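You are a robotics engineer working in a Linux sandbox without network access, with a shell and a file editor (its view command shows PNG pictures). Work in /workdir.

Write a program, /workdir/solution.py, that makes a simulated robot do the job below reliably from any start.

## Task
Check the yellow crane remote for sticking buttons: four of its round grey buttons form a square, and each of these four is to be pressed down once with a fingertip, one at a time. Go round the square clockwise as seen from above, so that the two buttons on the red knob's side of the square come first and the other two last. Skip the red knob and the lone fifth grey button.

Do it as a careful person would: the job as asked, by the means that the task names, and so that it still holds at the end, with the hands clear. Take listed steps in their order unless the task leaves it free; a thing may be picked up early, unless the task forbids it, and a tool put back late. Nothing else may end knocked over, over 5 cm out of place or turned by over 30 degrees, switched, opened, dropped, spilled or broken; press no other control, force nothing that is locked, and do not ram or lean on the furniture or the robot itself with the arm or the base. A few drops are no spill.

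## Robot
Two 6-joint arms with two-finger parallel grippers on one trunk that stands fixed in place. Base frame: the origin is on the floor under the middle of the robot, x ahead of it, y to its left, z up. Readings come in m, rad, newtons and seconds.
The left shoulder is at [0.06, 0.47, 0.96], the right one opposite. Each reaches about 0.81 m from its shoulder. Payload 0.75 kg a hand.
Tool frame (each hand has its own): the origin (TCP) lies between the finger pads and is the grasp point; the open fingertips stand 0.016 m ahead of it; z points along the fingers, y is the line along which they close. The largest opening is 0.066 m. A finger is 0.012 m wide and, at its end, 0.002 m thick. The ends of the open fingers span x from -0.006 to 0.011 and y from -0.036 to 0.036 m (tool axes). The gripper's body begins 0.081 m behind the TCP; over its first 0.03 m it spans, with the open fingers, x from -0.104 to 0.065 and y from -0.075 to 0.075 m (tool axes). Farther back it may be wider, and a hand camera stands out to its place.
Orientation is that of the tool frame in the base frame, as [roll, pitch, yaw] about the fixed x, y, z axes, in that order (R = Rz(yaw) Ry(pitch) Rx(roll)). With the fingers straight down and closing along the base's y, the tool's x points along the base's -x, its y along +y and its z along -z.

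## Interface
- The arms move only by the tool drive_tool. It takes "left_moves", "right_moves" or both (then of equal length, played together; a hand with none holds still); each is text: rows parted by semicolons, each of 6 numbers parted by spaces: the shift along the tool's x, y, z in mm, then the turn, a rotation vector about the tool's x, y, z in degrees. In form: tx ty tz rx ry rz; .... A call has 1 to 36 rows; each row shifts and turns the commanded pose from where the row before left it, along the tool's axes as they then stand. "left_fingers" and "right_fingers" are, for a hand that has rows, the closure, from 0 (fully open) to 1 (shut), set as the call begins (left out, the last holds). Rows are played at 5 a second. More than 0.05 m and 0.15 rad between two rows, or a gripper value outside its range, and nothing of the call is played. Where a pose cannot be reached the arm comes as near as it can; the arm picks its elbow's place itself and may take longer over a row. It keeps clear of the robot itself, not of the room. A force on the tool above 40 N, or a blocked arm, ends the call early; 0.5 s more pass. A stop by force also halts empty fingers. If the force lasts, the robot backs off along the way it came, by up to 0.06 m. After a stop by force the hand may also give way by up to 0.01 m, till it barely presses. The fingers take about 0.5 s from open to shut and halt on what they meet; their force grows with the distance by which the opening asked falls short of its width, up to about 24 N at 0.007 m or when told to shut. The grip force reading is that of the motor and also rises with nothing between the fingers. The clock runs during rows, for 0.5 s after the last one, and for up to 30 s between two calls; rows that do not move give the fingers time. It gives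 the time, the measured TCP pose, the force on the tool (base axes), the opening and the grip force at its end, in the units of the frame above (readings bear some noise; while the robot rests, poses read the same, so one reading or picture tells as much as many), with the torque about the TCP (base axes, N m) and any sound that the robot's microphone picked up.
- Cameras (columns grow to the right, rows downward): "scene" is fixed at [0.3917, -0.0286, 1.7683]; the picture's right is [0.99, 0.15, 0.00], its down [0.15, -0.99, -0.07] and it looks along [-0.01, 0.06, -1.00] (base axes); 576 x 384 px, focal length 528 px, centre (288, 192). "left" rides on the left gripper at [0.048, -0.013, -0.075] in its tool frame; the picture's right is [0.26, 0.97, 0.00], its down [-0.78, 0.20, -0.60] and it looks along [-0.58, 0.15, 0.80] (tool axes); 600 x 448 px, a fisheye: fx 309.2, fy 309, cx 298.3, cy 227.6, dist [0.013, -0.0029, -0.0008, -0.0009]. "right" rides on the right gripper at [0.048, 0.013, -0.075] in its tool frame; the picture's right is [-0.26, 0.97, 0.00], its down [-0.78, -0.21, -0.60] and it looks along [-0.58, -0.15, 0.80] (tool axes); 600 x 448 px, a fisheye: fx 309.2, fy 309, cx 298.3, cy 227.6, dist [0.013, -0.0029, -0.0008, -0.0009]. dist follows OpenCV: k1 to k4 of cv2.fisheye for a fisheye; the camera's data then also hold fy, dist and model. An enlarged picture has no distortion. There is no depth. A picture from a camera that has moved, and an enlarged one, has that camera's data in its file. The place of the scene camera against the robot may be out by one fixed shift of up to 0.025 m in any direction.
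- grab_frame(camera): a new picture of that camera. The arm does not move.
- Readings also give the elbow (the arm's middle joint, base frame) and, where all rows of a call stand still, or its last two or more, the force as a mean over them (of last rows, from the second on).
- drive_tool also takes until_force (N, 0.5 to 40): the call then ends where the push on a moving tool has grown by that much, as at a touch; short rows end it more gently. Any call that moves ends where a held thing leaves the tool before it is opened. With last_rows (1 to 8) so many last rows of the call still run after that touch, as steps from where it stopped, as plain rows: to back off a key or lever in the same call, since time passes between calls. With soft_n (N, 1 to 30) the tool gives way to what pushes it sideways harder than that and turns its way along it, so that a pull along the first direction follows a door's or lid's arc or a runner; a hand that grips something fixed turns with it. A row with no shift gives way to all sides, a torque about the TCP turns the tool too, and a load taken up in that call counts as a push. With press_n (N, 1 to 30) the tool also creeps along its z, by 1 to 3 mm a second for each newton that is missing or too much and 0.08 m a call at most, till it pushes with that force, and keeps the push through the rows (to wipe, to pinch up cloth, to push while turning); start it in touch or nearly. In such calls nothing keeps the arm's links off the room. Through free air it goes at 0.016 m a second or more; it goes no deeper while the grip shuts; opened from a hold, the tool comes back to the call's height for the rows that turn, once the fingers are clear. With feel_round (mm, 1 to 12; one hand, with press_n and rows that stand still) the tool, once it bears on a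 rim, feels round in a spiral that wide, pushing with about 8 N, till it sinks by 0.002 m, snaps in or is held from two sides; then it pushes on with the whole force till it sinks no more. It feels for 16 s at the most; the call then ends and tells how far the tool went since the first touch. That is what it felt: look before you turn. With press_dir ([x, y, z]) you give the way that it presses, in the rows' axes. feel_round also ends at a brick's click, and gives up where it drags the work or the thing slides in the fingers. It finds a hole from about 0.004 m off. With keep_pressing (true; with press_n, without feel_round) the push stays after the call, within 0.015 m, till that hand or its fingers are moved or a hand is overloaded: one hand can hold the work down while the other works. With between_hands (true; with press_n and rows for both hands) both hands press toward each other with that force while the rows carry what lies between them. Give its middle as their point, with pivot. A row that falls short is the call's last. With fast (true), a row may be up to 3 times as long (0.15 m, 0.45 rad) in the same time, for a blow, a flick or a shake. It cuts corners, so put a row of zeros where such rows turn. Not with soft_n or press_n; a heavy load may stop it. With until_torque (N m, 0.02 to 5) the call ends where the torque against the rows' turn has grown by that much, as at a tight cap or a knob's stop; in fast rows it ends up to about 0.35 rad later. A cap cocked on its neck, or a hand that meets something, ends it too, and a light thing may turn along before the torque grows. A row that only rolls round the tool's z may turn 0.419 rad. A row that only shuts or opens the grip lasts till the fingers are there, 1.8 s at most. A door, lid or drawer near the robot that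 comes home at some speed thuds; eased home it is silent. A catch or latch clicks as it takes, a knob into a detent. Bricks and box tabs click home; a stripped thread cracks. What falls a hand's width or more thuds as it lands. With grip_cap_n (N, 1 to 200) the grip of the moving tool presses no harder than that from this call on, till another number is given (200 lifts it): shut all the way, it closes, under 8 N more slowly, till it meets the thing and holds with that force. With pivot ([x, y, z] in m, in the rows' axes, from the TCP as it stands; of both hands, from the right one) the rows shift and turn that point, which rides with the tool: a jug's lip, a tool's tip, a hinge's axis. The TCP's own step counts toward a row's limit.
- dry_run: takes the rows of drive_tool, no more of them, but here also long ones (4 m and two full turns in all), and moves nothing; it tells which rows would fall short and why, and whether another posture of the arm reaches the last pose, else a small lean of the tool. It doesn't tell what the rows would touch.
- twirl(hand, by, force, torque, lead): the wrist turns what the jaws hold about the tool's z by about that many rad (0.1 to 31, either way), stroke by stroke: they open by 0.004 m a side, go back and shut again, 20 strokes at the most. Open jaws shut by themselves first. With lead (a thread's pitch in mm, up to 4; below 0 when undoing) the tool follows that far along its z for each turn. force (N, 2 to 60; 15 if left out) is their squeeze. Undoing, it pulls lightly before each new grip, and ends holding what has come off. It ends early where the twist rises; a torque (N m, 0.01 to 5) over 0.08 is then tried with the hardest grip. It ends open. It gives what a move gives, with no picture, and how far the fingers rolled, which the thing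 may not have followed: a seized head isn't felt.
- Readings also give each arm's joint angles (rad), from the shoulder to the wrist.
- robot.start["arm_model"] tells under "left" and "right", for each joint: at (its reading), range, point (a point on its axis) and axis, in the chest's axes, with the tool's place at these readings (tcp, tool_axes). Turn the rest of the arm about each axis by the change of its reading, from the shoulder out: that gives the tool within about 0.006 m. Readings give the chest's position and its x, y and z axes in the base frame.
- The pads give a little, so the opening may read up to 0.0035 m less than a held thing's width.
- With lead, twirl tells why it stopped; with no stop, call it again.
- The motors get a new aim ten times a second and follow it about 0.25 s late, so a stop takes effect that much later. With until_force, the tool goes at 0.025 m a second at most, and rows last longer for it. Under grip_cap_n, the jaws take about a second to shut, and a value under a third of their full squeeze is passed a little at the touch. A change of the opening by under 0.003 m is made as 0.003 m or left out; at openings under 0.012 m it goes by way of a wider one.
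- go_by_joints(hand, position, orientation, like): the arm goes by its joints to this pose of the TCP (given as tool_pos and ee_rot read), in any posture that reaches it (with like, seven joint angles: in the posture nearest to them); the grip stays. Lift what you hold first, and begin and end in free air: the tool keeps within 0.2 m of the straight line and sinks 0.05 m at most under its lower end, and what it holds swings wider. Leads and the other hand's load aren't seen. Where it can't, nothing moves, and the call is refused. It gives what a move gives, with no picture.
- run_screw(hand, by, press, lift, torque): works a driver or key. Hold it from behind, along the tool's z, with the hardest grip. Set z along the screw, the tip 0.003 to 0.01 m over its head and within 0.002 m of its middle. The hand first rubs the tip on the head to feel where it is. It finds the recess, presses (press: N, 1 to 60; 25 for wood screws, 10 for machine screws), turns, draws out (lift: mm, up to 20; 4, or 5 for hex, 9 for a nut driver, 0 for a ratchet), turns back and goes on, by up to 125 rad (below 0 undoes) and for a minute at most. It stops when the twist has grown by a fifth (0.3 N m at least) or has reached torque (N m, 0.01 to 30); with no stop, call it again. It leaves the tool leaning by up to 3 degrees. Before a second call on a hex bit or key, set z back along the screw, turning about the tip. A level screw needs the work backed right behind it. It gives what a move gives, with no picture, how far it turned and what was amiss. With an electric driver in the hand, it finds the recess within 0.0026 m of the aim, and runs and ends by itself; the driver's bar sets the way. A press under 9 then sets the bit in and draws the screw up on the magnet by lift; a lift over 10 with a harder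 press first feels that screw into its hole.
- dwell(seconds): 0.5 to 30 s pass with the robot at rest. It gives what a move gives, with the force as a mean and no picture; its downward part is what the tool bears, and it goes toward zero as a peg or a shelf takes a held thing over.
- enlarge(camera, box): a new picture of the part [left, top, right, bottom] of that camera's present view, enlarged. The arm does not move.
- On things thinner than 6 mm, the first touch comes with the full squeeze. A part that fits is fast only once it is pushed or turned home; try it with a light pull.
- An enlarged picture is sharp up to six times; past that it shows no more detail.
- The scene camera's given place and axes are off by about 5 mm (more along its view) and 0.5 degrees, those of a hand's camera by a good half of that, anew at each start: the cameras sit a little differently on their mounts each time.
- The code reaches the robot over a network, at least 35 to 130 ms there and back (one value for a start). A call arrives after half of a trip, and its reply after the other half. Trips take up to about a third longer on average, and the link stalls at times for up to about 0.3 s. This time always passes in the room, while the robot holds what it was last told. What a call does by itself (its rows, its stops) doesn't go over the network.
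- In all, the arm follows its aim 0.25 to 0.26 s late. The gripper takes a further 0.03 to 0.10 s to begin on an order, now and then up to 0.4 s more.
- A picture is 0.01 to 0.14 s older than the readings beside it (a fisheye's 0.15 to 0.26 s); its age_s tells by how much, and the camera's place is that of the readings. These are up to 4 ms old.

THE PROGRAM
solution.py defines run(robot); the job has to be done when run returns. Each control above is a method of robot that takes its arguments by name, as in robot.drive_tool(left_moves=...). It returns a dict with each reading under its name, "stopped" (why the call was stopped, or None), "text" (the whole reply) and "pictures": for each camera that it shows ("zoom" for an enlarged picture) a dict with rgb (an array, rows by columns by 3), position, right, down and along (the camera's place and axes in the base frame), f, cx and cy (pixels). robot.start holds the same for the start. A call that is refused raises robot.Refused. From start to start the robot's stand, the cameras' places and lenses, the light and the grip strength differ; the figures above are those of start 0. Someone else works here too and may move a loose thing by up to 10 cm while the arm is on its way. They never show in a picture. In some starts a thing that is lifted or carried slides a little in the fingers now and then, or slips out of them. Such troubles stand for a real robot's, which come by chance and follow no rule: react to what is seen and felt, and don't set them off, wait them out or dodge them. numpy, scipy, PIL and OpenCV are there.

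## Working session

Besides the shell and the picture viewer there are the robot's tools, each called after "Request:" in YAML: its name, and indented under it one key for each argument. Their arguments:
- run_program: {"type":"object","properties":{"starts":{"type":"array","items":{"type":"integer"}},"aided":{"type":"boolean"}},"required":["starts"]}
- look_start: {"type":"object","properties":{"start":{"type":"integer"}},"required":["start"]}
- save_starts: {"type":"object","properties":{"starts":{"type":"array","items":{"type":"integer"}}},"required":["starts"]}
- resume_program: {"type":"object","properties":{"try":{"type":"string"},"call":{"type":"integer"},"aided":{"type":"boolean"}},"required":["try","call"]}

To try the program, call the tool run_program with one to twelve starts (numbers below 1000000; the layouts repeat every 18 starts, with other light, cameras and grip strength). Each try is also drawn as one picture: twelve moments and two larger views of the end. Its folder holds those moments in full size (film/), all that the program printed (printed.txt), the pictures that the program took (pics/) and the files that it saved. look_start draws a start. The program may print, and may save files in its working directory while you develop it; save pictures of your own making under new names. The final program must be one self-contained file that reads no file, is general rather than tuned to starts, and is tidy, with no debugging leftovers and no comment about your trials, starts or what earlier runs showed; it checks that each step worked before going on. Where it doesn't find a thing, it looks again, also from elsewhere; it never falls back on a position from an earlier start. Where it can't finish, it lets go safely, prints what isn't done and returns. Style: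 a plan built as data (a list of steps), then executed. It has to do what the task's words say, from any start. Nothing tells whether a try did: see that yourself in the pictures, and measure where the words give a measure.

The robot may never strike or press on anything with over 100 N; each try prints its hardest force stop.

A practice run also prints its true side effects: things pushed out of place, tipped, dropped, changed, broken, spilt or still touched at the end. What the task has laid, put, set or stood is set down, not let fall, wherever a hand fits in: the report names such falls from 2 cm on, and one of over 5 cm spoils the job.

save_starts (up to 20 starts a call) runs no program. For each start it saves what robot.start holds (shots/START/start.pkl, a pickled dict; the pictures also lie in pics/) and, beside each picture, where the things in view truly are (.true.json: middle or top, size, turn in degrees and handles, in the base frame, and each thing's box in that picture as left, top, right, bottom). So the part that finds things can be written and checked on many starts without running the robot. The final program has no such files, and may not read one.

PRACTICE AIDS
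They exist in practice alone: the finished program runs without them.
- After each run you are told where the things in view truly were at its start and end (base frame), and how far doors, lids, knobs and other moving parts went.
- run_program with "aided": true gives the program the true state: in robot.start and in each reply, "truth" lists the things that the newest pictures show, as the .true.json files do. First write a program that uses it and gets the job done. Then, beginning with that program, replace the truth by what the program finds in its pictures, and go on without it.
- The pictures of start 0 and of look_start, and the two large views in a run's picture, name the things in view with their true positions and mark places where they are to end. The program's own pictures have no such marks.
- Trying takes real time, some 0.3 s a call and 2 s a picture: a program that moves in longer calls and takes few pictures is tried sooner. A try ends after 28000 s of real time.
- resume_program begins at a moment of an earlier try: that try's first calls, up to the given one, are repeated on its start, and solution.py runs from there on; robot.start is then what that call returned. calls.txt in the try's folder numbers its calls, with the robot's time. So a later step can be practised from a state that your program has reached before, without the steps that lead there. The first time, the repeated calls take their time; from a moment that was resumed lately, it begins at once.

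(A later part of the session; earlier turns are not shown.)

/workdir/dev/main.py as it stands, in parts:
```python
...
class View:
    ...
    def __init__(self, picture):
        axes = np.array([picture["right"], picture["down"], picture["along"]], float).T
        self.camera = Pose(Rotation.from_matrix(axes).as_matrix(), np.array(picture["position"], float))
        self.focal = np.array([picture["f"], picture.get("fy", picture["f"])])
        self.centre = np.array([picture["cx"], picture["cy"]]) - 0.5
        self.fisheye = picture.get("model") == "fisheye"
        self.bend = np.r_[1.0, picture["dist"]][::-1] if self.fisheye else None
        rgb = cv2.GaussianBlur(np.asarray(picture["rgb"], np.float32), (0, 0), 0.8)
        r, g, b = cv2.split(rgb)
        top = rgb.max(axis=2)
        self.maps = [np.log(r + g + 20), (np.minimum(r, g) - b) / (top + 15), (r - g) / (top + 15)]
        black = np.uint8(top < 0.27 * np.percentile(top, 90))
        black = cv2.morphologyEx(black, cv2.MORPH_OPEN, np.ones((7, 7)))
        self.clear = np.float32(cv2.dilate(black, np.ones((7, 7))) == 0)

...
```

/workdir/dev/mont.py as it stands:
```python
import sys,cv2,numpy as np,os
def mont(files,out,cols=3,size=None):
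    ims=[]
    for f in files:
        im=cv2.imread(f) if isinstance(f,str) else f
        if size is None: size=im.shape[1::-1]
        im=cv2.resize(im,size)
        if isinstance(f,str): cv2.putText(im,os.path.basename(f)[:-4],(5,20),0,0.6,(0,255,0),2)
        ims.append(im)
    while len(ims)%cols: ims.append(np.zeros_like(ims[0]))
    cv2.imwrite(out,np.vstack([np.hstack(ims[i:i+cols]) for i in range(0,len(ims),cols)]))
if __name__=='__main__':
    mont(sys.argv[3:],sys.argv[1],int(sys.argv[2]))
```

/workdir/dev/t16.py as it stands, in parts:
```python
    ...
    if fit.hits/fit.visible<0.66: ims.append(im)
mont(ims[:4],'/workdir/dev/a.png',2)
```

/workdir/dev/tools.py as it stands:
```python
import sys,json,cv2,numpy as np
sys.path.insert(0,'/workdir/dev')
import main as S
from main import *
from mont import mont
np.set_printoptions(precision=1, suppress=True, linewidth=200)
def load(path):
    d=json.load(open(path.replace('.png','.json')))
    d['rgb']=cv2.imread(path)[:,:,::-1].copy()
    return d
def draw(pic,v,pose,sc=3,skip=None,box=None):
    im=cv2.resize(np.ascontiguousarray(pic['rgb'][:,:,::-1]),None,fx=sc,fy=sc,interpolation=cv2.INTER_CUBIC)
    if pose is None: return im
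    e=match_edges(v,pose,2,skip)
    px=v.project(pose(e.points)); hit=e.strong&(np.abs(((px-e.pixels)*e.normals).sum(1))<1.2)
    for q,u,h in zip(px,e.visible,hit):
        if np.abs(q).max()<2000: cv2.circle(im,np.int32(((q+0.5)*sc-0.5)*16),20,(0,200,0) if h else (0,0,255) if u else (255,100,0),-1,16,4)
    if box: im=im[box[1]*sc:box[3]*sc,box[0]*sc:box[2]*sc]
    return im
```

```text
truly, at the start (base frame, m): crane remote up button middle [0.491, -0.015, 0.971], slid to -0.0 (shut 0.0, open 0.004); crane remote down button middle [0.477, 0.011, 0.971], slid to -0.0 (shut 0.0, open 0.004); crane remote right button middle [0.517, 0.032, 0.971], slid to -0.0 (shut 0.0, open 0.004); crane remote left button middle [0.531, 0.006, 0.971], slid to -0.0 (shut 0.0, open 0.004); crane remote horn button middle [0.564, 0.04, 0.971], slid to -0.0 (shut 0.0, open 0.004); crane remote stop switch middle [0.444, -0.024, 0.979], turned to -0.0 degrees (shut 0.0, open 60.0); thread tape middle [0.48, 0.105, 0.939], turned 150.0 degrees; M16 x 30 hex bolt middle [0.5, -0.08, 0.95], turned 90.0 degrees; paper towel middle [0.449, 0.267, 0.934], its own corners [[0.482, 0.23, 0.934], [0.475, 0.309, 0.934], [0.416, 0.304, 0.934], [0.423, 0.225, 0.934]], 100% lying open; crane remote middle [0.51, 0.012, 0.955], turned -152.0 degrees; beam clamp middle [0.484, -0.232, 0.955], turned 131.0 degrees; adjustable spanner middle [0.526, 0.3, 0.944], turned 100.0 degrees; gas hose middle [0.574, -0.177, 0.938]; beam clamp middle [0.572, -0.27, 0.955], turned 123.0 degrees; green screwdriver middle [0.665, 0.239, 0.945], turned 6.0 degrees; steel rod middle [0.63, 0.159, 0.934], turned -180.0 degrees
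truly, at the end (base frame, m): crane remote up button middle [0.493, -0.017, 0.971], slid to -0.0 (shut 0.0, open 0.004); crane remote down button middle [0.479, 0.01, 0.971], slid to -0.0 (shut 0.0, open 0.004); crane remote right button middle [0.518, 0.031, 0.971], slid to -0.0 (shut 0.0, open 0.004); crane remote left button middle [0.532, 0.004, 0.971], slid to -0.0 (shut 0.0, open 0.004); crane remote horn button middle [0.565, 0.039, 0.971], slid to -0.0 (shut 0.0, open 0.004); crane remote stop switch middle [0.445, -0.025, 0.979], turned to 0.0 degrees (shut 0.0, open 60.0); paper towel middle [0.449, 0.267, 0.934], its own corners [[0.482, 0.23, 0.934], [0.475, 0.309, 0.934], [0.416, 0.304, 0.934], [0.423, 0.225, 0.934]], 100% lying open; beam clamp middle [0.484, -0.232, 0.955], turned 131.0 degrees; thread tape middle [0.48, 0.105, 0.939], turned 150.0 degrees; M16 x 30 hex bolt middle [0.5, -0.08, 0.95], turned 90.0 degrees; adjustable spanner middle [0.526, 0.3, 0.944], turned 100.0 degrees; beam clamp middle [0.572, -0.27, 0.955], turned 123.0 degrees; gas hose middle [0.574, -0.177, 0.938]; crane remote middle [0.511, 0.01, 0.955], turned -152.0 degrees; grey screwdriver middle [0.606, 0.341, 0.944], turned 80.0 degrees; green screwdriver middle [0.665, 0.239, 0.945], turned 6.0 degrees
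truly, parts that move: crane remote up button slides from 0 (shut) to 4 (open) mm: -0 at the start, -0 to 4 on the way, -0 at the end; crane remote down button slides from 0 (shut) to 4 (open) mm: -0 at the start, -0 to 4 on the way, -0 at the end; crane remote right button slides from 0 (shut) to 4 (open) mm: -0 at the start, -0 to 4 on the way, -0 at the end; crane remote left button slides from 0 (shut) to 4 (open) mm: -0 at the start, -0 to 4 on the way, -0 at the end; crane remote horn button slides from 0 (shut) to 4 (open) mm: -0 at the start, -0 to -0 on the way, -0 at the end; crane remote stop switch turns from 0 (shut) to 60 (open) degrees: -0 at the start, -0 to -0 on the way, 0 at the end
Button 1 went 4.0 mm down.
Button 1 came back up.
Button 2 went 4.0 mm down.
Button 2 came back up.
Button 3 went 4.0 mm down.
Button 3 came back up.
Button 4 went 4.1 mm down.
Button 4 came back up.
Each of the four buttons was pressed once, clockwise.

start 5044: the program ran to its end; ended at 58 s after 46 calls; force stops 0; side effects: none; picture: runs/017_start5044/film.png
truly, at the start (base frame, m): crane remote up button middle [0.441, 0.035, 0.971], slid to -0.0 (shut 0.0, open 0.004); crane remote down button middle [0.427, 0.061, 0.971], slid to -0.0 (shut 0.0, open 0.004); crane remote right button middle [0.467, 0.082, 0.971], slid to -0.0 (shut 0.0, open 0.004); crane remote left button middle [0.481, 0.056, 0.971], slid to -0.0 (shut 0.0, open 0.004); crane remote horn button middle [0.514, 0.09, 0.971], slid to -0.0 (shut 0.0, open 0.004); crane remote stop switch middle [0.394, 0.026, 0.979], turned to -0.0 degrees (shut 0.0, open 60.0); thread tape middle [0.43, 0.155, 0.939], turned 150.0 degrees; beam clamp middle [0.434, -0.182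, 0.955], turned 131.0 degrees; M16 x 30 hex bolt middle [0.45, -0.03, 0.95], turned 90.0 degrees; crane remote middle [0.46, 0.062, 0.955], turned -152.0 degrees; paper towel middle [0.399, 0.317, 0.934], its own corners [[0.432, 0.28, 0.934], [0.425, 0.359, 0.934], [0.366, 0.354, 0.934], [0.373, 0.275, 0.934]], 100% lying open; gas hose middle [0.524, -0.127, 0.938]; beam clamp middle [0.522, -0.22, 0.955], turned 123.0 degrees; adjustable spanner middle [0.476, 0.35, 0.944], turned 100.0 degrees; steel rod middle [0.58, 0.209, 0.934], turned -180.0 degrees; green screwdriver middle [0.615, 0.289, 0.945], turned 6.0 degrees
truly, at the end (base frame, m): crane remote up button middle [0.443, 0.033, 0.971], slid to -0.0 (shut 0.0, open 0.004); crane remote down button middle [0.428, 0.06, 0.971], slid to -0.0 (shut 0.0, open 0.004); crane remote right button middle [0.468, 0.081, 0.971], slid to -0.0 (shut 0.0, open 0.004); crane remote left button middle [0.482, 0.054, 0.971], slid to -0.0 (shut 0.0, open 0.004); crane remote horn button middle [0.515, 0.089, 0.971], slid to -0.0 (shut 0.0, open 0.004); crane remote stop switch middle [0.395, 0.025, 0.979], turned to 0.0 degrees (shut 0.0, open 60.0); beam clamp middle [0.434, -0.182, 0.955], turned 131.0 degrees; paper towel middle [0.399, 0.317, 0.934], its own corners [[0.432, 0.28, 0.934], [0.425, 0.359, 0.934], [0.366, 0.354, 0.934], [0.373, 0.275, 0.934]], 100% lying open; thread tape middle [0.43, 0.155, 0.939], turned 150.0 degrees; adjustable spanner middle [0.476, 0.35, 0.944], turned 100.0 degrees; beam clamp middle [0.522, -0.22, 0.955], turned 123.0 degrees; M16 x 30 hex bolt middle [0.45, -0.03, 0.95], turned 90.0 degrees; crane remote middle [0.461, 0.06, 0.955], turned -152.0 degrees; gas hose middle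 [0.524, -0.127, 0.938]; green screwdriver middle [0.615, 0.289, 0.945], turned 6.0 degrees; grey screwdriver middle [0.556, 0.391, 0.944], turned 80.0 degrees
truly, parts that move: crane remote up button slides from 0 (shut) to 4 (open) mm: -0 at the start, -0 to 4 on the way, -0 at the end; crane remote down button slides from 0 (shut) to 4 (open) mm: -0 at the start, -0 to 4 on the way, -0 at the end; crane remote right button slides from 0 (shut) to 4 (open) mm: -0 at the start, -0 to 4 on the way, -0 at the end; crane remote left button slides from 0 (shut) to 4 (open) mm: -0 at the start, -0 to 4 on the way, -0 at the end; crane remote horn button slides from 0 (shut) to 4 (open) mm: -0 at the start, -0 to -0 on the way, -0 at the end; crane remote stop switch turns from 0 (shut) to 60 (open) degrees: -0 at the start, -0 to -0 on the way, 0 at the end
Button 1 went 4.0 mm down.
Button 1 came back up.
Button 2 went 4.0 mm down.
Button 2 came back up.
Button 3 went 4.0 mm down.
Button 3 came back up.
Button 4 went 4.0 mm down.
Button 4 came back up.
Each of the four buttons was pressed once, clockwise.

start 6053: the program ran to its end; ended at 63 s after 46 calls; force stops 0; side effects: none; picture: runs/017_start6053/film.png
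truly, at the start (base frame, m): crane remote up button middle [0.441, -0.015, 0.971], slid to -0.0 (shut 0.0, open 0.004); crane remote down button middle [0.427, 0.011, 0.971], slid to -0.0 (shut 0.0, open 0.004); crane remote right button middle [0.467, 0.033, 0.971], slid to -0.0 (shut 0.0, open 0.004); crane remote left button middle [0.481, 0.006, 0.971], slid to -0.0 (shut 0.0, open 0.004); crane remote horn button middle [0.514, 0.04, 0.971], slid to -0.0 (shut 0.0, open 0.004); crane remote stop switch middle [0.394, -0.023, 0.979], turned to -0.0 degrees (shut 0.0, open 60.0); thread tape middle [0.43, 0.105, 0.939], turned 150.0 degrees; M16 x 30 hex bolt middle [0.45, -0.08, 0.95], turned 90.0 degrees; beam clamp middle [0.434, -0.232, 0.955], turned 131.0 degrees; paper towel middle [0.399, 0.267, 0.934], its own corners [[0.432, 0.23, 0.934], [0.425, 0.31, 0.934], [0.365, 0.304, 0.934], [0.372, 0.225, 0.934]], 100% lying open; crane remote middle [0.46, 0.012, 0.955], turned -152.0 degrees; gas hose middle [0.524, -0.177, 0.938]; adjustable spanner middle [0.476, 0.3, 0.944], turned 100.0 degrees; beam clamp middle [0.522, -0.27, 0.955], turned 123.0 degrees; green screwdriver middle [0.615, 0.239, 0.945], turned 6.0 degrees; steel rod middle [0.58, 0.159, 0.934], turned -180.0 degrees
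truly, at the end (base frame, m): crane remote up button middle [0.444, -0.018, 0.971], slid to -0.0 (shut 0.0, open 0.004); crane remote down button middle [0.429, 0.009, 0.971], slid to -0.0 (shut 0.0, open 0.004); crane remote right button middle [0.469, 0.03, 0.971], slid to -0.0 (shut 0.0, open 0.004); crane remote left button middle [0.483, 0.003, 0.971], slid to -0.0 (shut 0.0, open 0.004); crane remote horn button middle [0.516, 0.038, 0.971], slid to -0.0 (shut 0.0, open 0.004); crane remote stop switch middle [0.396, -0.026, 0.979], turned to 0.0 degrees (shut 0.0, open 60.0); paper towel middle [0.399, 0.267, 0.934], its own corners [[0.432, 0.23, 0.934], [0.425, 0.31, 0.934], [0.365, 0.304, 0.934], [0.372, 0.225, 0.934]], 100% lying open; beam clamp middle [0.434, -0.232, 0.955], turned 131.0 degrees; thread tape middle [0.43, 0.105, 0.939], turned 150.0 degrees; M16 x 30 hex bolt middle [0.45, -0.08, 0.95], turned 90.0 degrees; beam clamp middle [0.522, -0.27, 0.955], turned 123.0 degrees; gas hose middle [0.524, -0.177, 0.938]; crane remote middle [0.462, 0.009, 0.955], turned -152.0 degrees; steel rod middle [0.58, 0.159, 0.934], turned -180.0 degrees; beam clamp middle [0.562, -0.418, 0.955], turned 115.0 degrees; steel rod middle [0.59, 0.14, 0.934], turned 180.0 degrees
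truly, parts that move: crane remote up button slides from 0 (shut) to 4 (open) mm: -0 at the start, -0 to 4 on the way, -0 at the end; crane remote down button slides from 0 (shut) to 4 (open) mm: -0 at the start, -0 to 4 on the way, -0 at the end; crane remote right button slides from 0 (shut) to 4 (open) mm: -0 at the start, -0 to 4 on the way, -0 at the end; crane remote left button slides from 0 (shut) to 4 (open) mm: -0 at the start, -0 to 4 on the way, -0 at the end; crane remote horn button slides from 0 (shut) to 4 (open) mm: -0 at the start, -0 to -0 on the way, -0 at the end; crane remote stop switch turns from 0 (shut) to 60 (open) degrees: -0 at the start, -0 to -0 on the way, 0 at the end
Button 1 went 4.1 mm down.
Button 1 came back up.
Button 2 went 4.1 mm down.
Button 2 came back up.
Button 3 went 4.1 mm down.
Button 3 came back up.
Button 4 went 4.0 mm down.
Button 4 came back up.
Each of the four buttons was pressed once, clockwise.

start 70062: the program ran to its end; ended at 66 s after 48 calls; force stops 0; side effects: none; picture: runs/017_start70062/film.png
truly, at the start (base frame, m): crane remote up button middle [0.491, -0.015, 0.971], slid to -0.0 (shut 0.0, open 0.004); crane remote down button middle [0.477, 0.011, 0.971], slid to -0.0 (shut 0.0, open 0.004); crane remote right button middle [0.517, 0.032, 0.971], slid to -0.0 (shut 0.0, open 0.004); crane remote left button middle [0.531, 0.006, 0.971], slid to -0.0 (shut 0.0, open 0.004); crane remote horn button middle [0.564, 0.04, 0.971], slid to -0.0 (shut 0.0, open 0.004); crane remote stop switch middle [0.444, -0.024, 0.979], turned to -0.0 degrees (shut 0.0, open 60.0); thread tape middle [0.48, 0.105, 0.939], turned 150.0 degrees; M16 x 30 hex bolt middle [0.5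, -0.08, 0.95], turned 90.0 degrees; beam clamp middle [0.484, -0.232, 0.955], turned 131.0 degrees; paper towel middle [0.449, 0.267, 0.934], its own corners [[0.482, 0.23, 0.934], [0.475, 0.309, 0.934], [0.416, 0.304, 0.934], [0.423, 0.225, 0.934]], 100% lying open; crane remote middle [0.51, 0.012, 0.955], turned -152.0 degrees; gas hose middle [0.574, -0.177, 0.938]; adjustable spanner middle [0.526, 0.3, 0.944], turned 100.0 degrees; beam clamp middle [0.572, -0.27, 0.955], turned 123.0 degrees; green screwdriver middle [0.665, 0.239, 0.945], turned 6.0 degrees; steel rod middle [0.63, 0.159, 0.934], turned -180.0 degrees
truly, at the end (base frame, m): crane remote up button middle [0.491, -0.015, 0.971], slid to -0.0 (shut 0.0, open 0.004); crane remote down button middle [0.477, 0.011, 0.971], slid to -0.0 (shut 0.0, open 0.004); crane remote right button middle [0.517, 0.032, 0.971], slid to -0.0 (shut 0.0, open 0.004); crane remote left button middle [0.531, 0.006, 0.971], slid to -0.0 (shut 0.0, open 0.004); crane remote horn button middle [0.564, 0.04, 0.971], slid to -0.0 (shut 0.0, open 0.004); crane remote stop switch middle [0.444, -0.024, 0.979], turned to 0.0 degrees (shut 0.0, open 60.0); paper towel middle [0.449, 0.267, 0.934], its own corners [[0.482, 0.23, 0.934], [0.475, 0.309, 0.934], [0.416, 0.304, 0.934], [0.423, 0.225, 0.934]], 100% lying open; beam clamp middle [0.484, -0.232, 0.955], turned 131.0 degrees; thread tape middle [0.48, 0.105, 0.939], turned 150.0 degrees; adjustable spanner middle [0.526, 0.3, 0.944], turned 100.0 degrees; M16 x 30 hex bolt middle [0.5, -0.08, 0.95], turned 90.0 degrees; beam clamp middle [0.572, -0.27, 0.955], turned 123.0 degrees; crane remote middle [0.51, 0.012, 0.955], turned -152.0 degrees; gas hose middle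 [0.574, -0.177, 0.938]; grey screwdriver middle [0.606, 0.341, 0.944], turned 80.0 degrees; green screwdriver middle [0.665, 0.239, 0.945], turned 6.0 degrees
truly, parts that move: crane remote up button slides from 0 (shut) to 4 (open) mm: -0 at the start, -0 to 4 on the way, -0 at the end; crane remote down button slides from 0 (shut) to 4 (open) mm: -0 at the start, -0 to 4 on the way, -0 at the end; crane remote right button slides from 0 (shut) to 4 (open) mm: -0 at the start, -0 to 4 on the way, -0 at the end; crane remote left button slides from 0 (shut) to 4 (open) mm: -0 at the start, -0 to 4 on the way, -0 at the end; crane remote horn button slides from 0 (shut) to 4 (open) mm: -0 at the start, -0 to -0 on the way, -0 at the end; crane remote stop switch turns from 0 (shut) to 60 (open) degrees: -0 at the start, -0 to -0 on the way, 0 at the end
Button 1 went 4.0 mm down.
Button 1 came back up.
Button 2 went 4.0 mm down.
Button 2 came back up.
Button 3 went 4.0 mm down.
Button 3 came back up.
Button 4 went 4.0 mm down.
Button 4 came back up.
Each of the four buttons was pressed once, clockwise.

start 80071: the program ran to its end; ended at 61 s after 46 calls; force stops 0; side effects: none; picture: runs/017_start80071/film.png
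truly, at the start (base frame, m): crane remote up button middle [0.441, 0.035, 0.971], slid to -0.0 (shut 0.0, open 0.004); crane remote down button middle [0.427, 0.061, 0.971], slid to -0.0 (shut 0.0, open 0.004); crane remote right button middle [0.467, 0.082, 0.971], slid to -0.0 (shut 0.0, open 0.004); crane remote left button middle [0.481, 0.056, 0.971], slid to -0.0 (shut 0.0, open 0.004); crane remote horn button middle [0.514, 0.09, 0.971], slid to -0.0 (shut 0.0, open 0.004); crane remote stop switch middle [0.394, 0.026, 0.979], turned to -0.0 degrees (shut 0.0, open 60.0); thread tape middle [0.43, 0.155, 0.939], turned 150.0 degrees; M16 x 30 hex bolt middle [0.45, -0.03, 0.95], turned 90.0 degrees; paper towel middle [0.399, 0.317, 0.934], its own corners [[0.432, 0.28, 0.934], [0.425, 0.359, 0.934], [0.366, 0.354, 0.934], [0.373, 0.275, 0.934]], 100% lying open; beam clamp middle [0.434, -0.182, 0.955], turned 131.0 degrees; crane remote middle [0.46, 0.062, 0.955], turned -152.0 degrees; adjustable spanner middle [0.476, 0.35, 0.944], turned 100.0 degrees; gas hose middle [0.524, -0.127, 0.938]; green screwdriver middle [0.615, 0.289, 0.945], turned 6.0 degrees; beam clamp middle [0.522, -0.22, 0.955], turned 123.0 degrees; steel rod middle [0.58, 0.209, 0.934], turned -180.0 degrees
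truly, at the end (base frame, m): crane remote up button middle [0.443, 0.033, 0.971], slid to -0.0 (shut 0.0, open 0.004); crane remote down button middle [0.429, 0.059, 0.971], slid to -0.0 (shut 0.0, open 0.004); crane remote right button middle [0.469, 0.08, 0.971], slid to -0.0 (shut 0.0, open 0.004); crane remote left button middle [0.483, 0.054, 0.971], slid to -0.0 (shut 0.0, open 0.004); crane remote horn button middle [0.515, 0.088, 0.971], slid to -0.0 (shut 0.0, open 0.004); crane remote stop switch middle [0.395, 0.024, 0.979], turned to 0.0 degrees (shut 0.0, open 60.0); paper towel middle [0.399, 0.317, 0.934], its own corners [[0.432, 0.28, 0.934], [0.425, 0.359, 0.934], [0.366, 0.354, 0.934], [0.373, 0.275, 0.934]], 100% lying open; beam clamp middle [0.434, -0.182, 0.955], turned 131.0 degrees; adjustable spanner middle [0.476, 0.35, 0.944], turned 100.0 degrees; M16 x 30 hex bolt middle [0.45, -0.03, 0.95], turned 90.0 degrees; thread tape middle [0.43, 0.155, 0.939], turned 150.0 degrees; beam clamp middle [0.522, -0.22, 0.955], turned 123.0 degrees; gas hose middle [0.524, -0.127, 0.938]; grey screwdriver middle [0.556, 0.391, 0.944], turned 80.0 degrees; green screwdriver middle [0.615, 0.289, 0.945], turned 6.0 degrees; crane remote middle [0.462, 0.059, 0.955], turned -152.0 degrees
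truly, parts that move: crane remote up button slides from 0 (shut) to 4 (open) mm: -0 at the start, -0 to 4 on the way, -0 at the end; crane remote down button slides from 0 (shut) to 4 (open) mm: -0 at the start, -0 to 4 on the way, -0 at the end; crane remote right button slides from 0 (shut) to 4 (open) mm: -0 at the start, -0 to 4 on the way, -0 at the end; crane remote left button slides from 0 (shut) to 4 (open) mm: -0 at the start, -0 to 4 on the way, -0 at the end; crane remote horn button slides from 0 (shut) to 4 (open) mm: -0 at the start, -0 to -0 on the way, -0 at the end; crane remote stop switch turns from 0 (shut) to 60 (open) degrees: -0 at the start, -0 to -0 on the way, 0 at the end
Button 1 went 3.9 mm down.
Button 1 came back up.
Button 2 went 4.1 mm down.
Button 2 came back up.
Button 3 went 4.0 mm down.
Button 3 came back up.
Button 4 went 4.2 mm down.
Button 4 came back up.
Each of the four buttons was pressed once, clockwise.

start 90080: the program ran to its end; ended at 55 s after 42 calls; force stops 0; side effects: none; picture: runs/017_start90080/film.png
truly, at the start (base frame, m): crane remote up button middle [0.441, -0.015, 0.971], slid to -0.0 (shut 0.0, open 0.004); crane remote down button middle [0.427, 0.011, 0.971], slid to -0.0 (shut 0.0, open 0.004); crane remote right button middle [0.467, 0.032, 0.971], slid to -0.0 (shut 0.0, open 0.004); crane remote left button middle [0.481, 0.006, 0.971], slid to -0.0 (shut 0.0, open 0.004); crane remote horn button middle [0.514, 0.04, 0.971], slid to -0.0 (shut 0.0, open 0.004); crane remote stop switch middle [0.394, -0.024, 0.979], turned to -0.0 degrees (shut 0.0, open 60.0); thread tape middle [0.43, 0.105, 0.939], turned 150.0 degrees; M16 x 30 hex bolt middle [0.45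, -0.08, 0.95], turned 90.0 degrees; beam clamp middle [0.434, -0.232, 0.955], turned 131.0 degrees; crane remote middle [0.46, 0.012, 0.955], turned -152.0 degrees; paper towel middle [0.399, 0.267, 0.934], its own corners [[0.432, 0.23, 0.934], [0.425, 0.309, 0.934], [0.366, 0.304, 0.934], [0.373, 0.225, 0.934]], 100% lying open; gas hose middle [0.524, -0.177, 0.938]; adjustable spanner middle [0.476, 0.3, 0.944], turned 100.0 degrees; beam clamp middle [0.522, -0.27, 0.955], turned 123.0 degrees; green screwdriver middle [0.615, 0.239, 0.945], turned 6.0 degrees; steel rod middle [0.58, 0.159, 0.934], turned -180.0 degrees
truly, at the end (base frame, m): crane remote up button middle [0.444, -0.018, 0.971], slid to -0.0 (shut 0.0, open 0.004); crane remote down button middle [0.429, 0.008, 0.971], slid to -0.0 (shut 0.0, open 0.004); crane remote right button middle [0.469, 0.029, 0.971], slid to -0.0 (shut 0.0, open 0.004); crane remote left button middle [0.483, 0.003, 0.971], slid to -0.0 (shut 0.0, open 0.004); crane remote horn button middle [0.516, 0.037, 0.971], slid to -0.0 (shut 0.0, open 0.004); crane remote stop switch middle [0.396, -0.027, 0.979], turned to 0.0 degrees (shut 0.0, open 60.0); paper towel middle [0.399, 0.267, 0.934], its own corners [[0.432, 0.23, 0.934], [0.425, 0.309, 0.934], [0.366, 0.304, 0.934], [0.373, 0.225, 0.934]], 100% lying open; beam clamp middle [0.434, -0.232, 0.955], turned 131.0 degrees; thread tape middle [0.43, 0.105, 0.939], turned 150.0 degrees; adjustable spanner middle [0.476, 0.3, 0.944], turned 100.0 degrees; M16 x 30 hex bolt middle [0.45, -0.08, 0.95], turned 90.0 degrees; beam clamp middle [0.522, -0.27, 0.955], turned 123.0 degrees; gas hose middle [0.524, -0.177, 0.938]; crane remote middle [0.462, 0.009, 0.955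], turned -152.0 degrees; grey screwdriver middle [0.556, 0.341, 0.944], turned 80.0 degrees; green screwdriver middle [0.615, 0.239, 0.945], turned 6.0 degrees
truly, parts that move: crane remote up button slides from 0 (shut) to 4 (open) mm: -0 at the start, -0 to 4 on the way, -0 at the end; crane remote down button slides from 0 (shut) to 4 (open) mm: -0 at the start, -0 to 4 on the way, -0 at the end; crane remote right button slides from 0 (shut) to 4 (open) mm: -0 at the start, -0 to 4 on the way, -0 at the end; crane remote left button slides from 0 (shut) to 4 (open) mm: -0 at the start, -0 to 4 on the way, -0 at the end; crane remote horn button slides from 0 (shut) to 4 (open) mm: -0 at the start, -0 to -0 on the way, -0 at the end; crane remote stop switch turns from 0 (shut) to 60 (open) degrees: -0 at the start, -0 to -0 on the way, 0 at the end
Button 1 went 3.9 mm down.
Button 1 came back up.
Button 2 went 4.1 mm down.
Button 2 came back up.
Button 3 went 4.0 mm down.
Button 3 came back up.
Button 4 went 4.1 mm down.
Button 4 came back up.
Each of the four buttons was pressed once, clockwise.

start 100089: the program ran to its end; ended at 56 s after 42 calls; force stops 0; side effects: none; picture: runs/017_start100089/film.png
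truly, at the start (base frame, m): crane remote up button middle [0.491, -0.015, 0.971], slid to -0.0 (shut 0.0, open 0.004); crane remote down button middle [0.477, 0.011, 0.971], slid to -0.0 (shut 0.0, open 0.004); crane remote right button middle [0.517, 0.033, 0.971], slid to -0.0 (shut 0.0, open 0.004); crane remote left button middle [0.531, 0.006, 0.971], slid to -0.0 (shut 0.0, open 0.004); crane remote horn button middle [0.564, 0.04, 0.971], slid to -0.0 (shut 0.0, open 0.004); crane remote stop switch middle [0.444, -0.023, 0.979], turned to -0.0 degrees (shut 0.0, open 60.0); thread tape middle [0.48, 0.105, 0.939], turned 150.0 degrees; beam clamp middle [0.484, -0.232, 0.955], turned 131.0 degrees; M16 x 30 hex bolt middle [0.5, -0.08, 0.95], turned 90.0 degrees; paper towel middle [0.449, 0.267, 0.934], its own corners [[0.482, 0.23, 0.934], [0.475, 0.31, 0.934], [0.415, 0.304, 0.934], [0.422, 0.225, 0.934]], 100% lying open; crane remote middle [0.51, 0.012, 0.955], turned -152.0 degrees; gas hose middle [0.574, -0.177, 0.938]; adjustable spanner middle [0.526, 0.3, 0.944], turned 100.0 degrees; beam clamp middle [0.572, -0.27, 0.955], turned 123.0 degrees; green screwdriver middle [0.665, 0.239, 0.945], turned 6.0 degrees; steel rod middle [0.63, 0.159, 0.934], turned -180.0 degrees
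truly, at the end (base frame, m): crane remote up button middle [0.493, -0.016, 0.971], slid to -0.0 (shut 0.0, open 0.004); crane remote down button middle [0.479, 0.01, 0.971], slid to -0.0 (shut 0.0, open 0.004); crane remote right button middle [0.518, 0.031, 0.971], slid to -0.0 (shut 0.0, open 0.004); crane remote left button middle [0.532, 0.005, 0.971], slid to -0.0 (shut 0.0, open 0.004); crane remote horn button middle [0.565, 0.039, 0.971], slid to -0.0 (shut 0.0, open 0.004); crane remote stop switch middle [0.445, -0.025, 0.979], turned to 0.0 degrees (shut 0.0, open 60.0); paper towel middle [0.449, 0.267, 0.934], its own corners [[0.482, 0.23, 0.934], [0.475, 0.31, 0.934], [0.415, 0.304, 0.934], [0.422, 0.225, 0.934]], 100% lying open; beam clamp middle [0.484, -0.232, 0.955], turned 131.0 degrees; thread tape middle [0.48, 0.105, 0.939], turned 150.0 degrees; adjustable spanner middle [0.526, 0.3, 0.944], turned 100.0 degrees; M16 x 30 hex bolt middle [0.5, -0.08, 0.95], turned 90.0 degrees; beam clamp middle [0.572, -0.27, 0.955], turned 123.0 degrees; crane remote middle [0.511, 0.01, 0.955], turned -152.0 degrees; gas hose middle [0.574, -0.177, 0.938]; green screwdriver middle [0.665, 0.239, 0.945], turned 6.0 degrees; steel rod middle [0.63, 0.159, 0.934], turned -180.0 degrees
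truly, parts that move: crane remote up button slides from 0 (shut) to 4 (open) mm: -0 at the start, -0 to 4 on the way, -0 at the end; crane remote down button slides from 0 (shut) to 4 (open) mm: -0 at the start, -0 to 4 on the way, -0 at the end; crane remote right button slides from 0 (shut) to 4 (open) mm: -0 at the start, -0 to 4 on the way, -0 at the end; crane remote left button slides from 0 (shut) to 4 (open) mm: -0 at the start, -0 to 4 on the way, -0 at the end; crane remote horn button slides from 0 (shut) to 4 (open) mm: -0 at the start, -0 to -0 on the way, -0 at the end; crane remote stop switch turns from 0 (shut) to 60 (open) degrees: -0 at the start, -0 to -0 on the way, 0 at the end
Button 1 went 4.1 mm down.
Button 1 came back up.
Button 2 went 3.9 mm down.
Button 2 came back up.
Button 3 went 4.0 mm down.
Button 3 came back up.
Button 4 went 4.0 mm down.
Button 4 came back up.
Each of the four buttons was pressed once, clockwise.

start 211118: the program ran to its end; ended at 58 s after 44 calls; force stops 0; side effects: none; picture: runs/017_start211118/film.png
truly, at the start (base frame, m): crane remote up button middle [0.441, 0.035, 0.971], slid to -0.0 (shut 0.0, open 0.004); crane remote down button middle [0.427, 0.061, 0.971], slid to -0.0 (shut 0.0, open 0.004); crane remote right button middle [0.467, 0.082, 0.971], slid to -0.0 (shut 0.0, open 0.004); crane remote left button middle [0.481, 0.056, 0.971], slid to -0.0 (shut 0.0, open 0.004); crane remote horn button middle [0.514, 0.09, 0.971], slid to -0.0 (shut 0.0, open 0.004); crane remote stop switch middle [0.394, 0.026, 0.979], turned to -0.0 degrees (shut 0.0, open 60.0); thread tape middle [0.43, 0.155, 0.939], turned 150.0 degrees; M16 x 30 hex bolt middle [0.45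, -0.03, 0.95], turned 90.0 degrees; paper towel middle [0.399, 0.317, 0.934], its own corners [[0.432, 0.28, 0.934], [0.425, 0.359, 0.934], [0.366, 0.354, 0.934], [0.373, 0.275, 0.934]], 100% lying open; beam clamp middle [0.434, -0.182, 0.955], turned 131.0 degrees; crane remote middle [0.46, 0.062, 0.955], turned -152.0 degrees; adjustable spanner middle [0.476, 0.35, 0.944], turned 100.0 degrees; gas hose middle [0.524, -0.127, 0.938]; green screwdriver middle [0.615, 0.289, 0.945], turned 6.0 degrees; steel rod middle [0.58, 0.209, 0.934], turned -180.0 degrees; beam clamp middle [0.522, -0.22, 0.955], turned 123.0 degrees
truly, at the end (base frame, m): crane remote up button middle [0.444, 0.032, 0.971], slid to -0.0 (shut 0.0, open 0.004); crane remote down button middle [0.43, 0.058, 0.971], slid to -0.0 (shut 0.0, open 0.004); crane remote right button middle [0.47, 0.079, 0.971], slid to -0.0 (shut 0.0, open 0.004); crane remote left button middle [0.484, 0.053, 0.971], slid to -0.0 (shut 0.0, open 0.004); crane remote horn button middle [0.516, 0.087, 0.971], slid to -0.0 (shut 0.0, open 0.004); crane remote stop switch middle [0.396, 0.023, 0.979], turned to 0.0 degrees (shut 0.0, open 60.0); paper towel middle [0.399, 0.317, 0.934], its own corners [[0.432, 0.28, 0.934], [0.425, 0.359, 0.934], [0.366, 0.354, 0.934], [0.373, 0.275, 0.934]], 100% lying open; beam clamp middle [0.434, -0.182, 0.955], turned 131.0 degrees; adjustable spanner middle [0.476, 0.35, 0.944], turned 100.0 degrees; thread tape middle [0.43, 0.155, 0.939], turned 150.0 degrees; M16 x 30 hex bolt middle [0.45, -0.03, 0.95], turned 90.0 degrees; beam clamp middle [0.522, -0.22, 0.955], turned 123.0 degrees; gas hose middle [0.524, -0.127, 0.938]; green screwdriver middle [0.615, 0.289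, 0.945], turned 6.0 degrees; crane remote middle [0.463, 0.058, 0.955], turned -152.0 degrees; steel rod middle [0.58, 0.209, 0.934], turned -180.0 degrees
truly, parts that move: crane remote up button slides from 0 (shut) to 4 (open) mm: -0 at the start, -0 to 4 on the way, -0 at the end; crane remote down button slides from 0 (shut) to 4 (open) mm: -0 at the start, -0 to 4 on the way, -0 at the end; crane remote right button slides from 0 (shut) to 4 (open) mm: -0 at the start, -0 to 4 on the way, -0 at the end; crane remote left button slides from 0 (shut) to 4 (open) mm: -0 at the start, -0 to 4 on the way, -0 at the end; crane remote horn button slides from 0 (shut) to 4 (open) mm: -0 at the start, -0 to -0 on the way, -0 at the end; crane remote stop switch turns from 0 (shut) to 60 (open) degrees: -0 at the start, -0 to -0 on the way, 0 at the end
Button 1 went 3.9 mm down.
Button 1 came back up.
Button 2 went 3.9 mm down.
Button 2 came back up.
Button 3 went 4.0 mm down.
Button 3 came back up.
Button 4 went 4.0 mm down.
Button 4 came back up.
Each of the four buttons was pressed once, clockwise.

start 333337: the program ran to its end; ended at 64 s after 46 calls; force stops 0; side effects: none; picture: runs/017_start333337/film.png
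truly, at the start (base frame, m): crane remote up button middle [0.441, -0.015, 0.971], slid to -0.0 (shut 0.0, open 0.004); crane remote down button middle [0.427, 0.011, 0.971], slid to -0.0 (shut 0.0, open 0.004); crane remote right button middle [0.467, 0.032, 0.971], slid to -0.0 (shut 0.0, open 0.004); crane remote left button middle [0.481, 0.006, 0.971], slid to -0.0 (shut 0.0, open 0.004); crane remote horn button middle [0.514, 0.04, 0.971], slid to -0.0 (shut 0.0, open 0.004); crane remote stop switch middle [0.394, -0.024, 0.979], turned to -0.0 degrees (shut 0.0, open 60.0); thread tape middle [0.43, 0.105, 0.939], turned 150.0 degrees; paper towel middle [0.399, 0.267, 0.934], its own corners [[0.432, 0.23, 0.934], [0.425, 0.309, 0.934], [0.366, 0.304, 0.934], [0.373, 0.225, 0.934]], 100% lying open; M16 x 30 hex bolt middle [0.45, -0.08, 0.95], turned 90.0 degrees; crane remote middle [0.46, 0.012, 0.955], turned -152.0 degrees; beam clamp middle [0.434, -0.232, 0.955], turned 131.0 degrees; adjustable spanner middle [0.476, 0.3, 0.944], turned 100.0 degrees; green screwdriver middle [0.615, 0.239, 0.945], turned 6.0 degrees; gas hose middle [0.524, -0.177, 0.938]; steel rod middle [0.58, 0.159, 0.934], turned -180.0 degrees; grey screwdriver middle [0.556, 0.341, 0.944], turned 80.0 degrees
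truly, at the end (base frame, m): crane remote up button middle [0.443, -0.017, 0.971], slid to -0.0 (shut 0.0, open 0.004); crane remote down button middle [0.429, 0.009, 0.971], slid to -0.0 (shut 0.0, open 0.004); crane remote right button middle [0.469, 0.03, 0.971], slid to -0.0 (shut 0.0, open 0.004); crane remote left button middle [0.483, 0.004, 0.971], slid to -0.0 (shut 0.0, open 0.004); crane remote horn button middle [0.515, 0.038, 0.971], slid to -0.0 (shut 0.0, open 0.004); crane remote stop switch middle [0.395, -0.025, 0.979], turned to 0.0 degrees (shut 0.0, open 60.0); paper towel middle [0.399, 0.267, 0.934], its own corners [[0.432, 0.23, 0.934], [0.425, 0.309, 0.934], [0.366, 0.304, 0.934], [0.373, 0.225, 0.934]], 100% lying open; beam clamp middle [0.434, -0.232, 0.955], turned 131.0 degrees; adjustable spanner middle [0.476, 0.3, 0.944], turned 100.0 degrees; thread tape middle [0.43, 0.105, 0.939], turned 150.0 degrees; M16 x 30 hex bolt middle [0.45, -0.08, 0.95], turned 90.0 degrees; grey screwdriver middle [0.556, 0.341, 0.944], turned 80.0 degrees; green screwdriver middle [0.615, 0.239, 0.945], turned 6.0 degrees; beam clamp middle [0.522, -0.27, 0.955], turned 123.0 degrees; gas hose middle [0.524, -0.177, 0.938]; crane remote middle [0.461, 0.01, 0.955], turned -152.0 degrees
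truly, parts that move: crane remote up button slides from 0 (shut) to 4 (open) mm: -0 at the start, -0 to 4 on the way, -0 at the end; crane remote down button slides from 0 (shut) to 4 (open) mm: -0 at the start, -0 to 4 on the way, -0 at the end; crane remote right button slides from 0 (shut) to 4 (open) mm: -0 at the start, -0 to 4 on the way, -0 at the end; crane remote left button slides from 0 (shut) to 4 (open) mm: -0 at the start, -0 to 4 on the way, -0 at the end; crane remote horn button slides from 0 (shut) to 4 (open) mm: -0 at the start, -0 to -0 on the way, -0 at the end; crane remote stop switch turns from 0 (shut) to 60 (open) degrees: -0 at the start, -0 to -0 on the way, 0 at the end
Button 1 went 4.1 mm down.
Button 1 came back up.
Button 2 went 4.1 mm down.
Button 2 came back up.
Button 3 went 4.1 mm down.
Button 3 came back up.
Button 4 went 4.0 mm down.
Button 4 came back up.
Each of the four buttons was pressed once, clockwise.
```

```bash
cd /workdir && ls runs/017_start1008; head -20 runs/017_start1008/calls.txt | cut -c1-260; for r in runs/017_*; do echo $r $(grep -c click $r/calls.txt); done
```

```text
calls.txt
film
film.png
pics
printed.txt
solution.py
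1 0.1 s grab_frame
2 2.6 s drive_tool
3 5.9 s drive_tool
4 6.0 s grab_frame
5 8.0 s drive_tool
6 8.1 s grab_frame
7 8.4 s grab_frame
8 11.4 s drive_tool
9 11.5 s grab_frame
10 14.9 s drive_tool
11 15.0 s grab_frame
12 17.2 s drive_tool
13 17.3 s grab_frame
14 19.2 s drive_tool
15 19.2 s grab_frame
16 21.1 s drive_tool
17 21.2 s grab_frame
18 24.7 s drive_tool
19 24.8 s grab_frame
20 27.2 s drive_tool
runs/017_start100089 0
runs/017_start1008 0
runs/017_start2017 0
runs/017_start211118 0
runs/017_start3026 0
runs/017_start333337 0
runs/017_start4035 0
runs/017_start5044 0
runs/017_start6053 0
runs/017_start70062 0
runs/017_start80071 0
runs/017_start90080 0
```

View /workdir/runs/017_start211118/film.png

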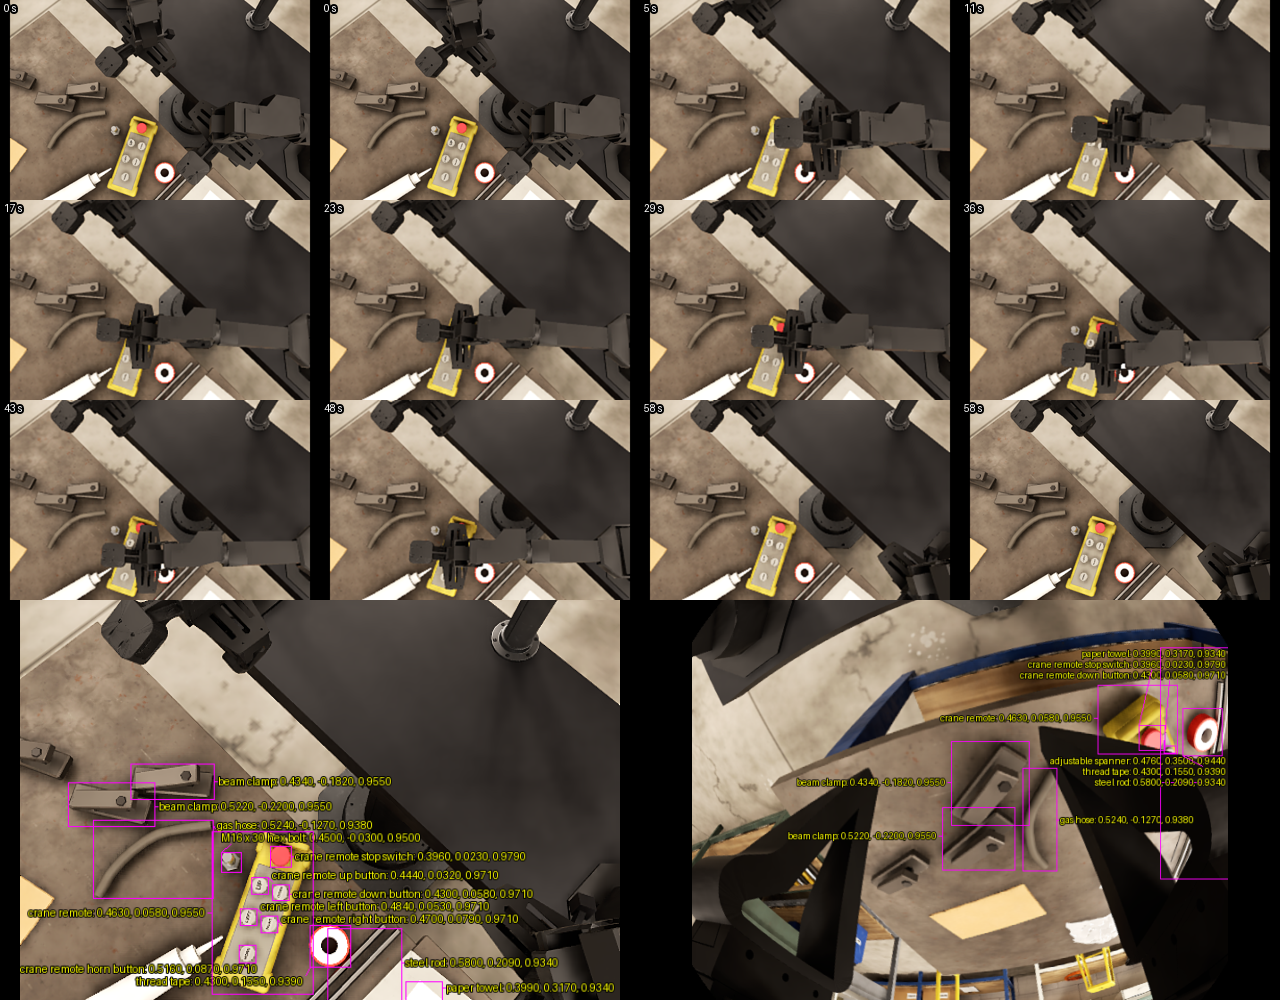

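```bash
cd /workdir && cat > dev/t17.py <<'EOF'
from tools import *
import glob
ims=[]
for r in sorted(glob.glob('/workdir/runs/017_*')):
    fs=sorted(glob.glob(r+'/pics/*_left.png'))[1:]
    z=np.array([json.load(open(f[:-4]+'.json'))['position'][2] for f in fs])
    low=[k for k in range(1,len(z)-1) if z[k]<=z[k-1]+1e-4 and z[k]<z[k+1]-0.008 and z[k]<z.min()+0.008]
    print(r[-11:],len(low),[fs[k][-12:-9] for k in low])
    for k in low:
        im=cv2.imread(fs[k])[40:230,190:420].copy(); cv2.putText(im,r.split('start')[1],(3,185),0,0.5,(0,255,0),1); ims.append(im)
mont(ims,'/workdir/dev/a.png',8)
EOF
cd dev && python3 t17.py
```

```text
start100089 4 ['018', '027', '037', '046']
7_start1008 4 ['018', '027', '037', '046']
7_start2017 4 ['018', '030', '042', '051']
start211118 4 ['020', '030', '039', '049']
7_start3026 4 ['018', '027', '039', '049']
start333337 4 ['020', '032', '042', '051']
7_start4035 4 ['020', '030', '039', '049']
7_start5044 4 ['020', '030', '039', '051']
7_start6053 4 ['018', '030', '042', '051']
_start70062 4 ['020', '033', '042', '054']
_start80071 4 ['020', '032', '042', '051']
_start90080 4 ['018', '027', '037', '046']
```

View /workdir/dev/a.png

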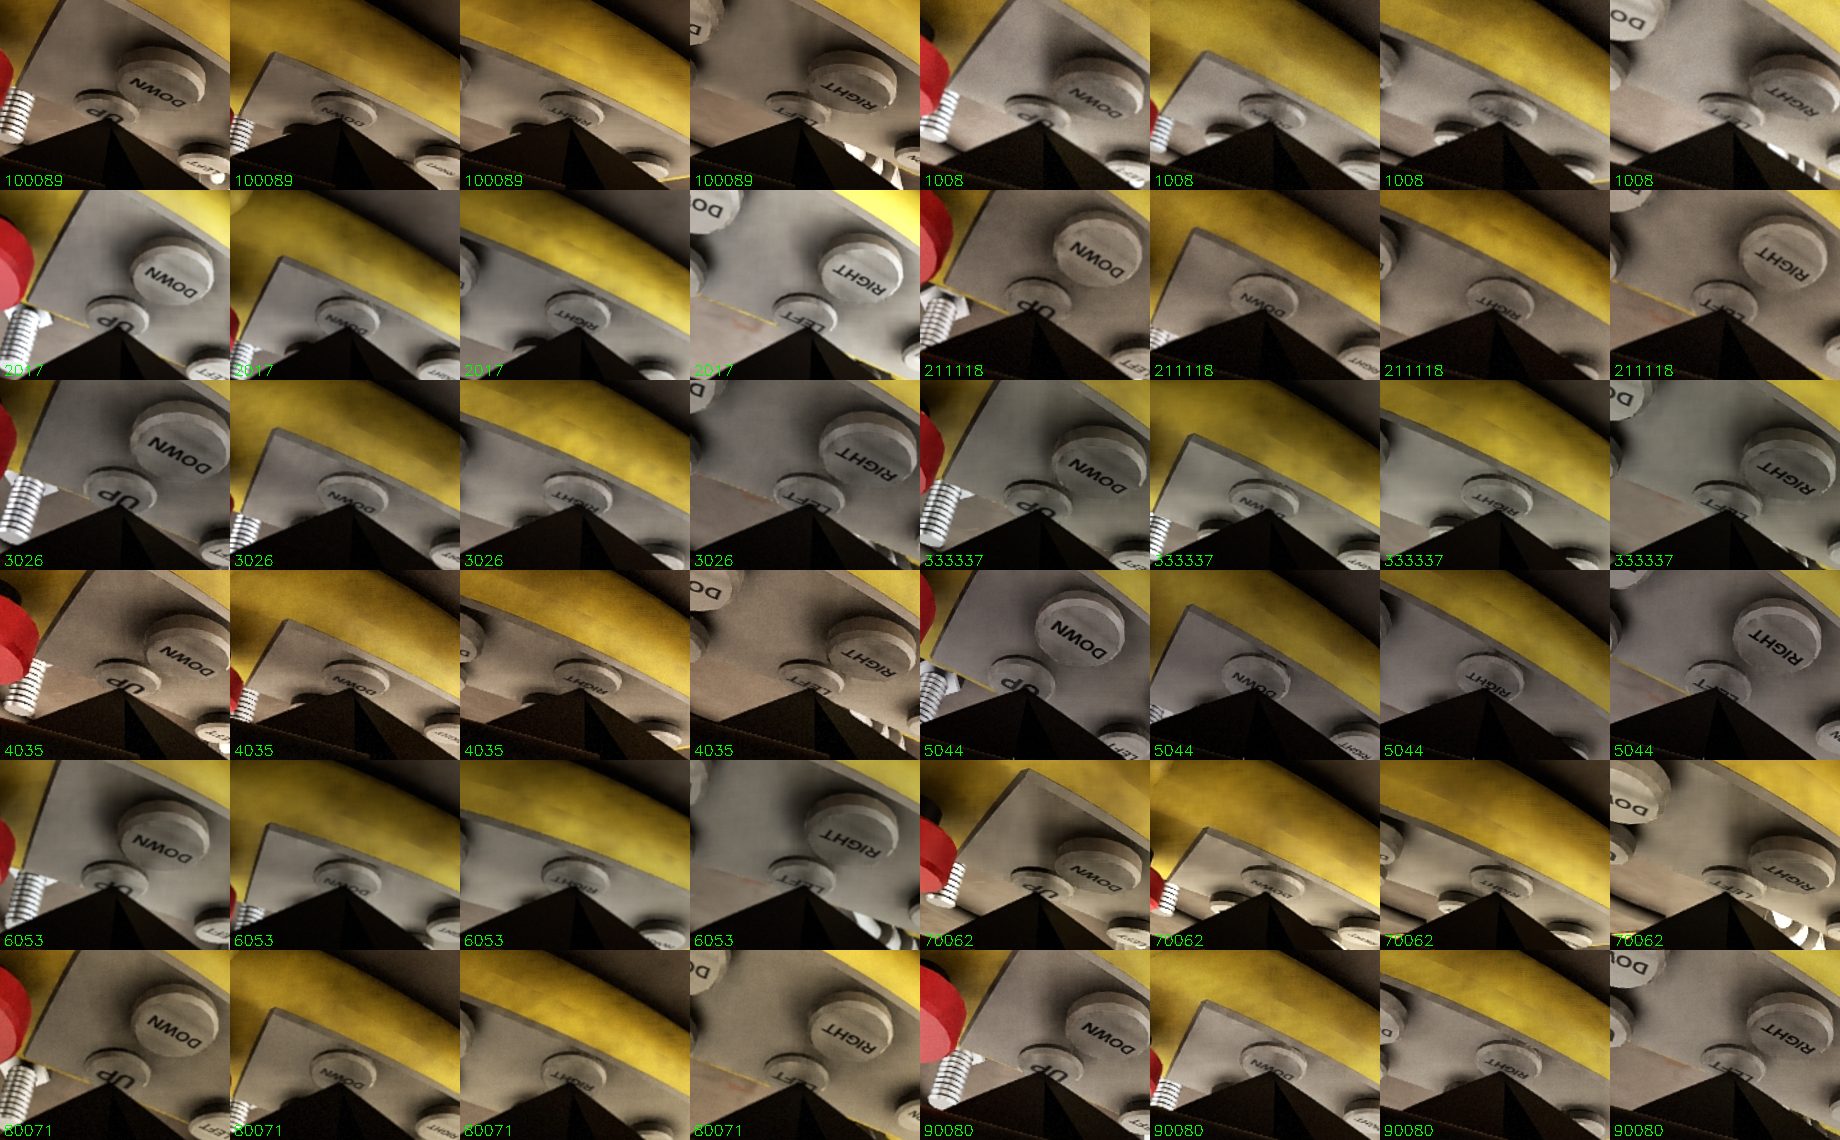

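```bash
cd /workdir && md5sum solution.py runs/017_start1008/solution.py dev/main.py && wc -l solution.py && tail -22 solution.py
```

```text
27a123e2706fc2e63ae3d8d2862c64d7  solution.py
27a123e2706fc2e63ae3d8d2862c64d7  runs/017_start1008/solution.py
27a123e2706fc2e63ae3d8d2862c64d7  dev/main.py
645 solution.py
def make_plan():
    """The job as a list of steps: title, action and its arguments."""
    plan = [("find the remote", Job.find_remote), ("bring a hand near it", Job.survey)]
    for button in SQUARE:
        plan += [(f"press button {button + 1}", Job.press, button),
                 (f"let button {button + 1} come back up", Job.release, button)]
    return plan + [("take the hands clear", Job.clear_hands)]


def run(robot):
    job, plan = Job(robot), make_plan()
    for index, (title, *step) in enumerate(plan):
        try:
            job.carry_out(*step)
        except (Unfinished, robot.Refused) as reason:
            print(f"Could not {title}: {reason}. Not done: {'; '.join(rest[0] for rest in plan[index:])}.")
            try:
                job.carry_out(Job.clear_hands)
            except (Unfinished, robot.Refused) as reason:
                print(f"The hands could not be taken clear: {reason}.")
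            return
    print("Each of the four buttons was pressed once, clockwise.")
```

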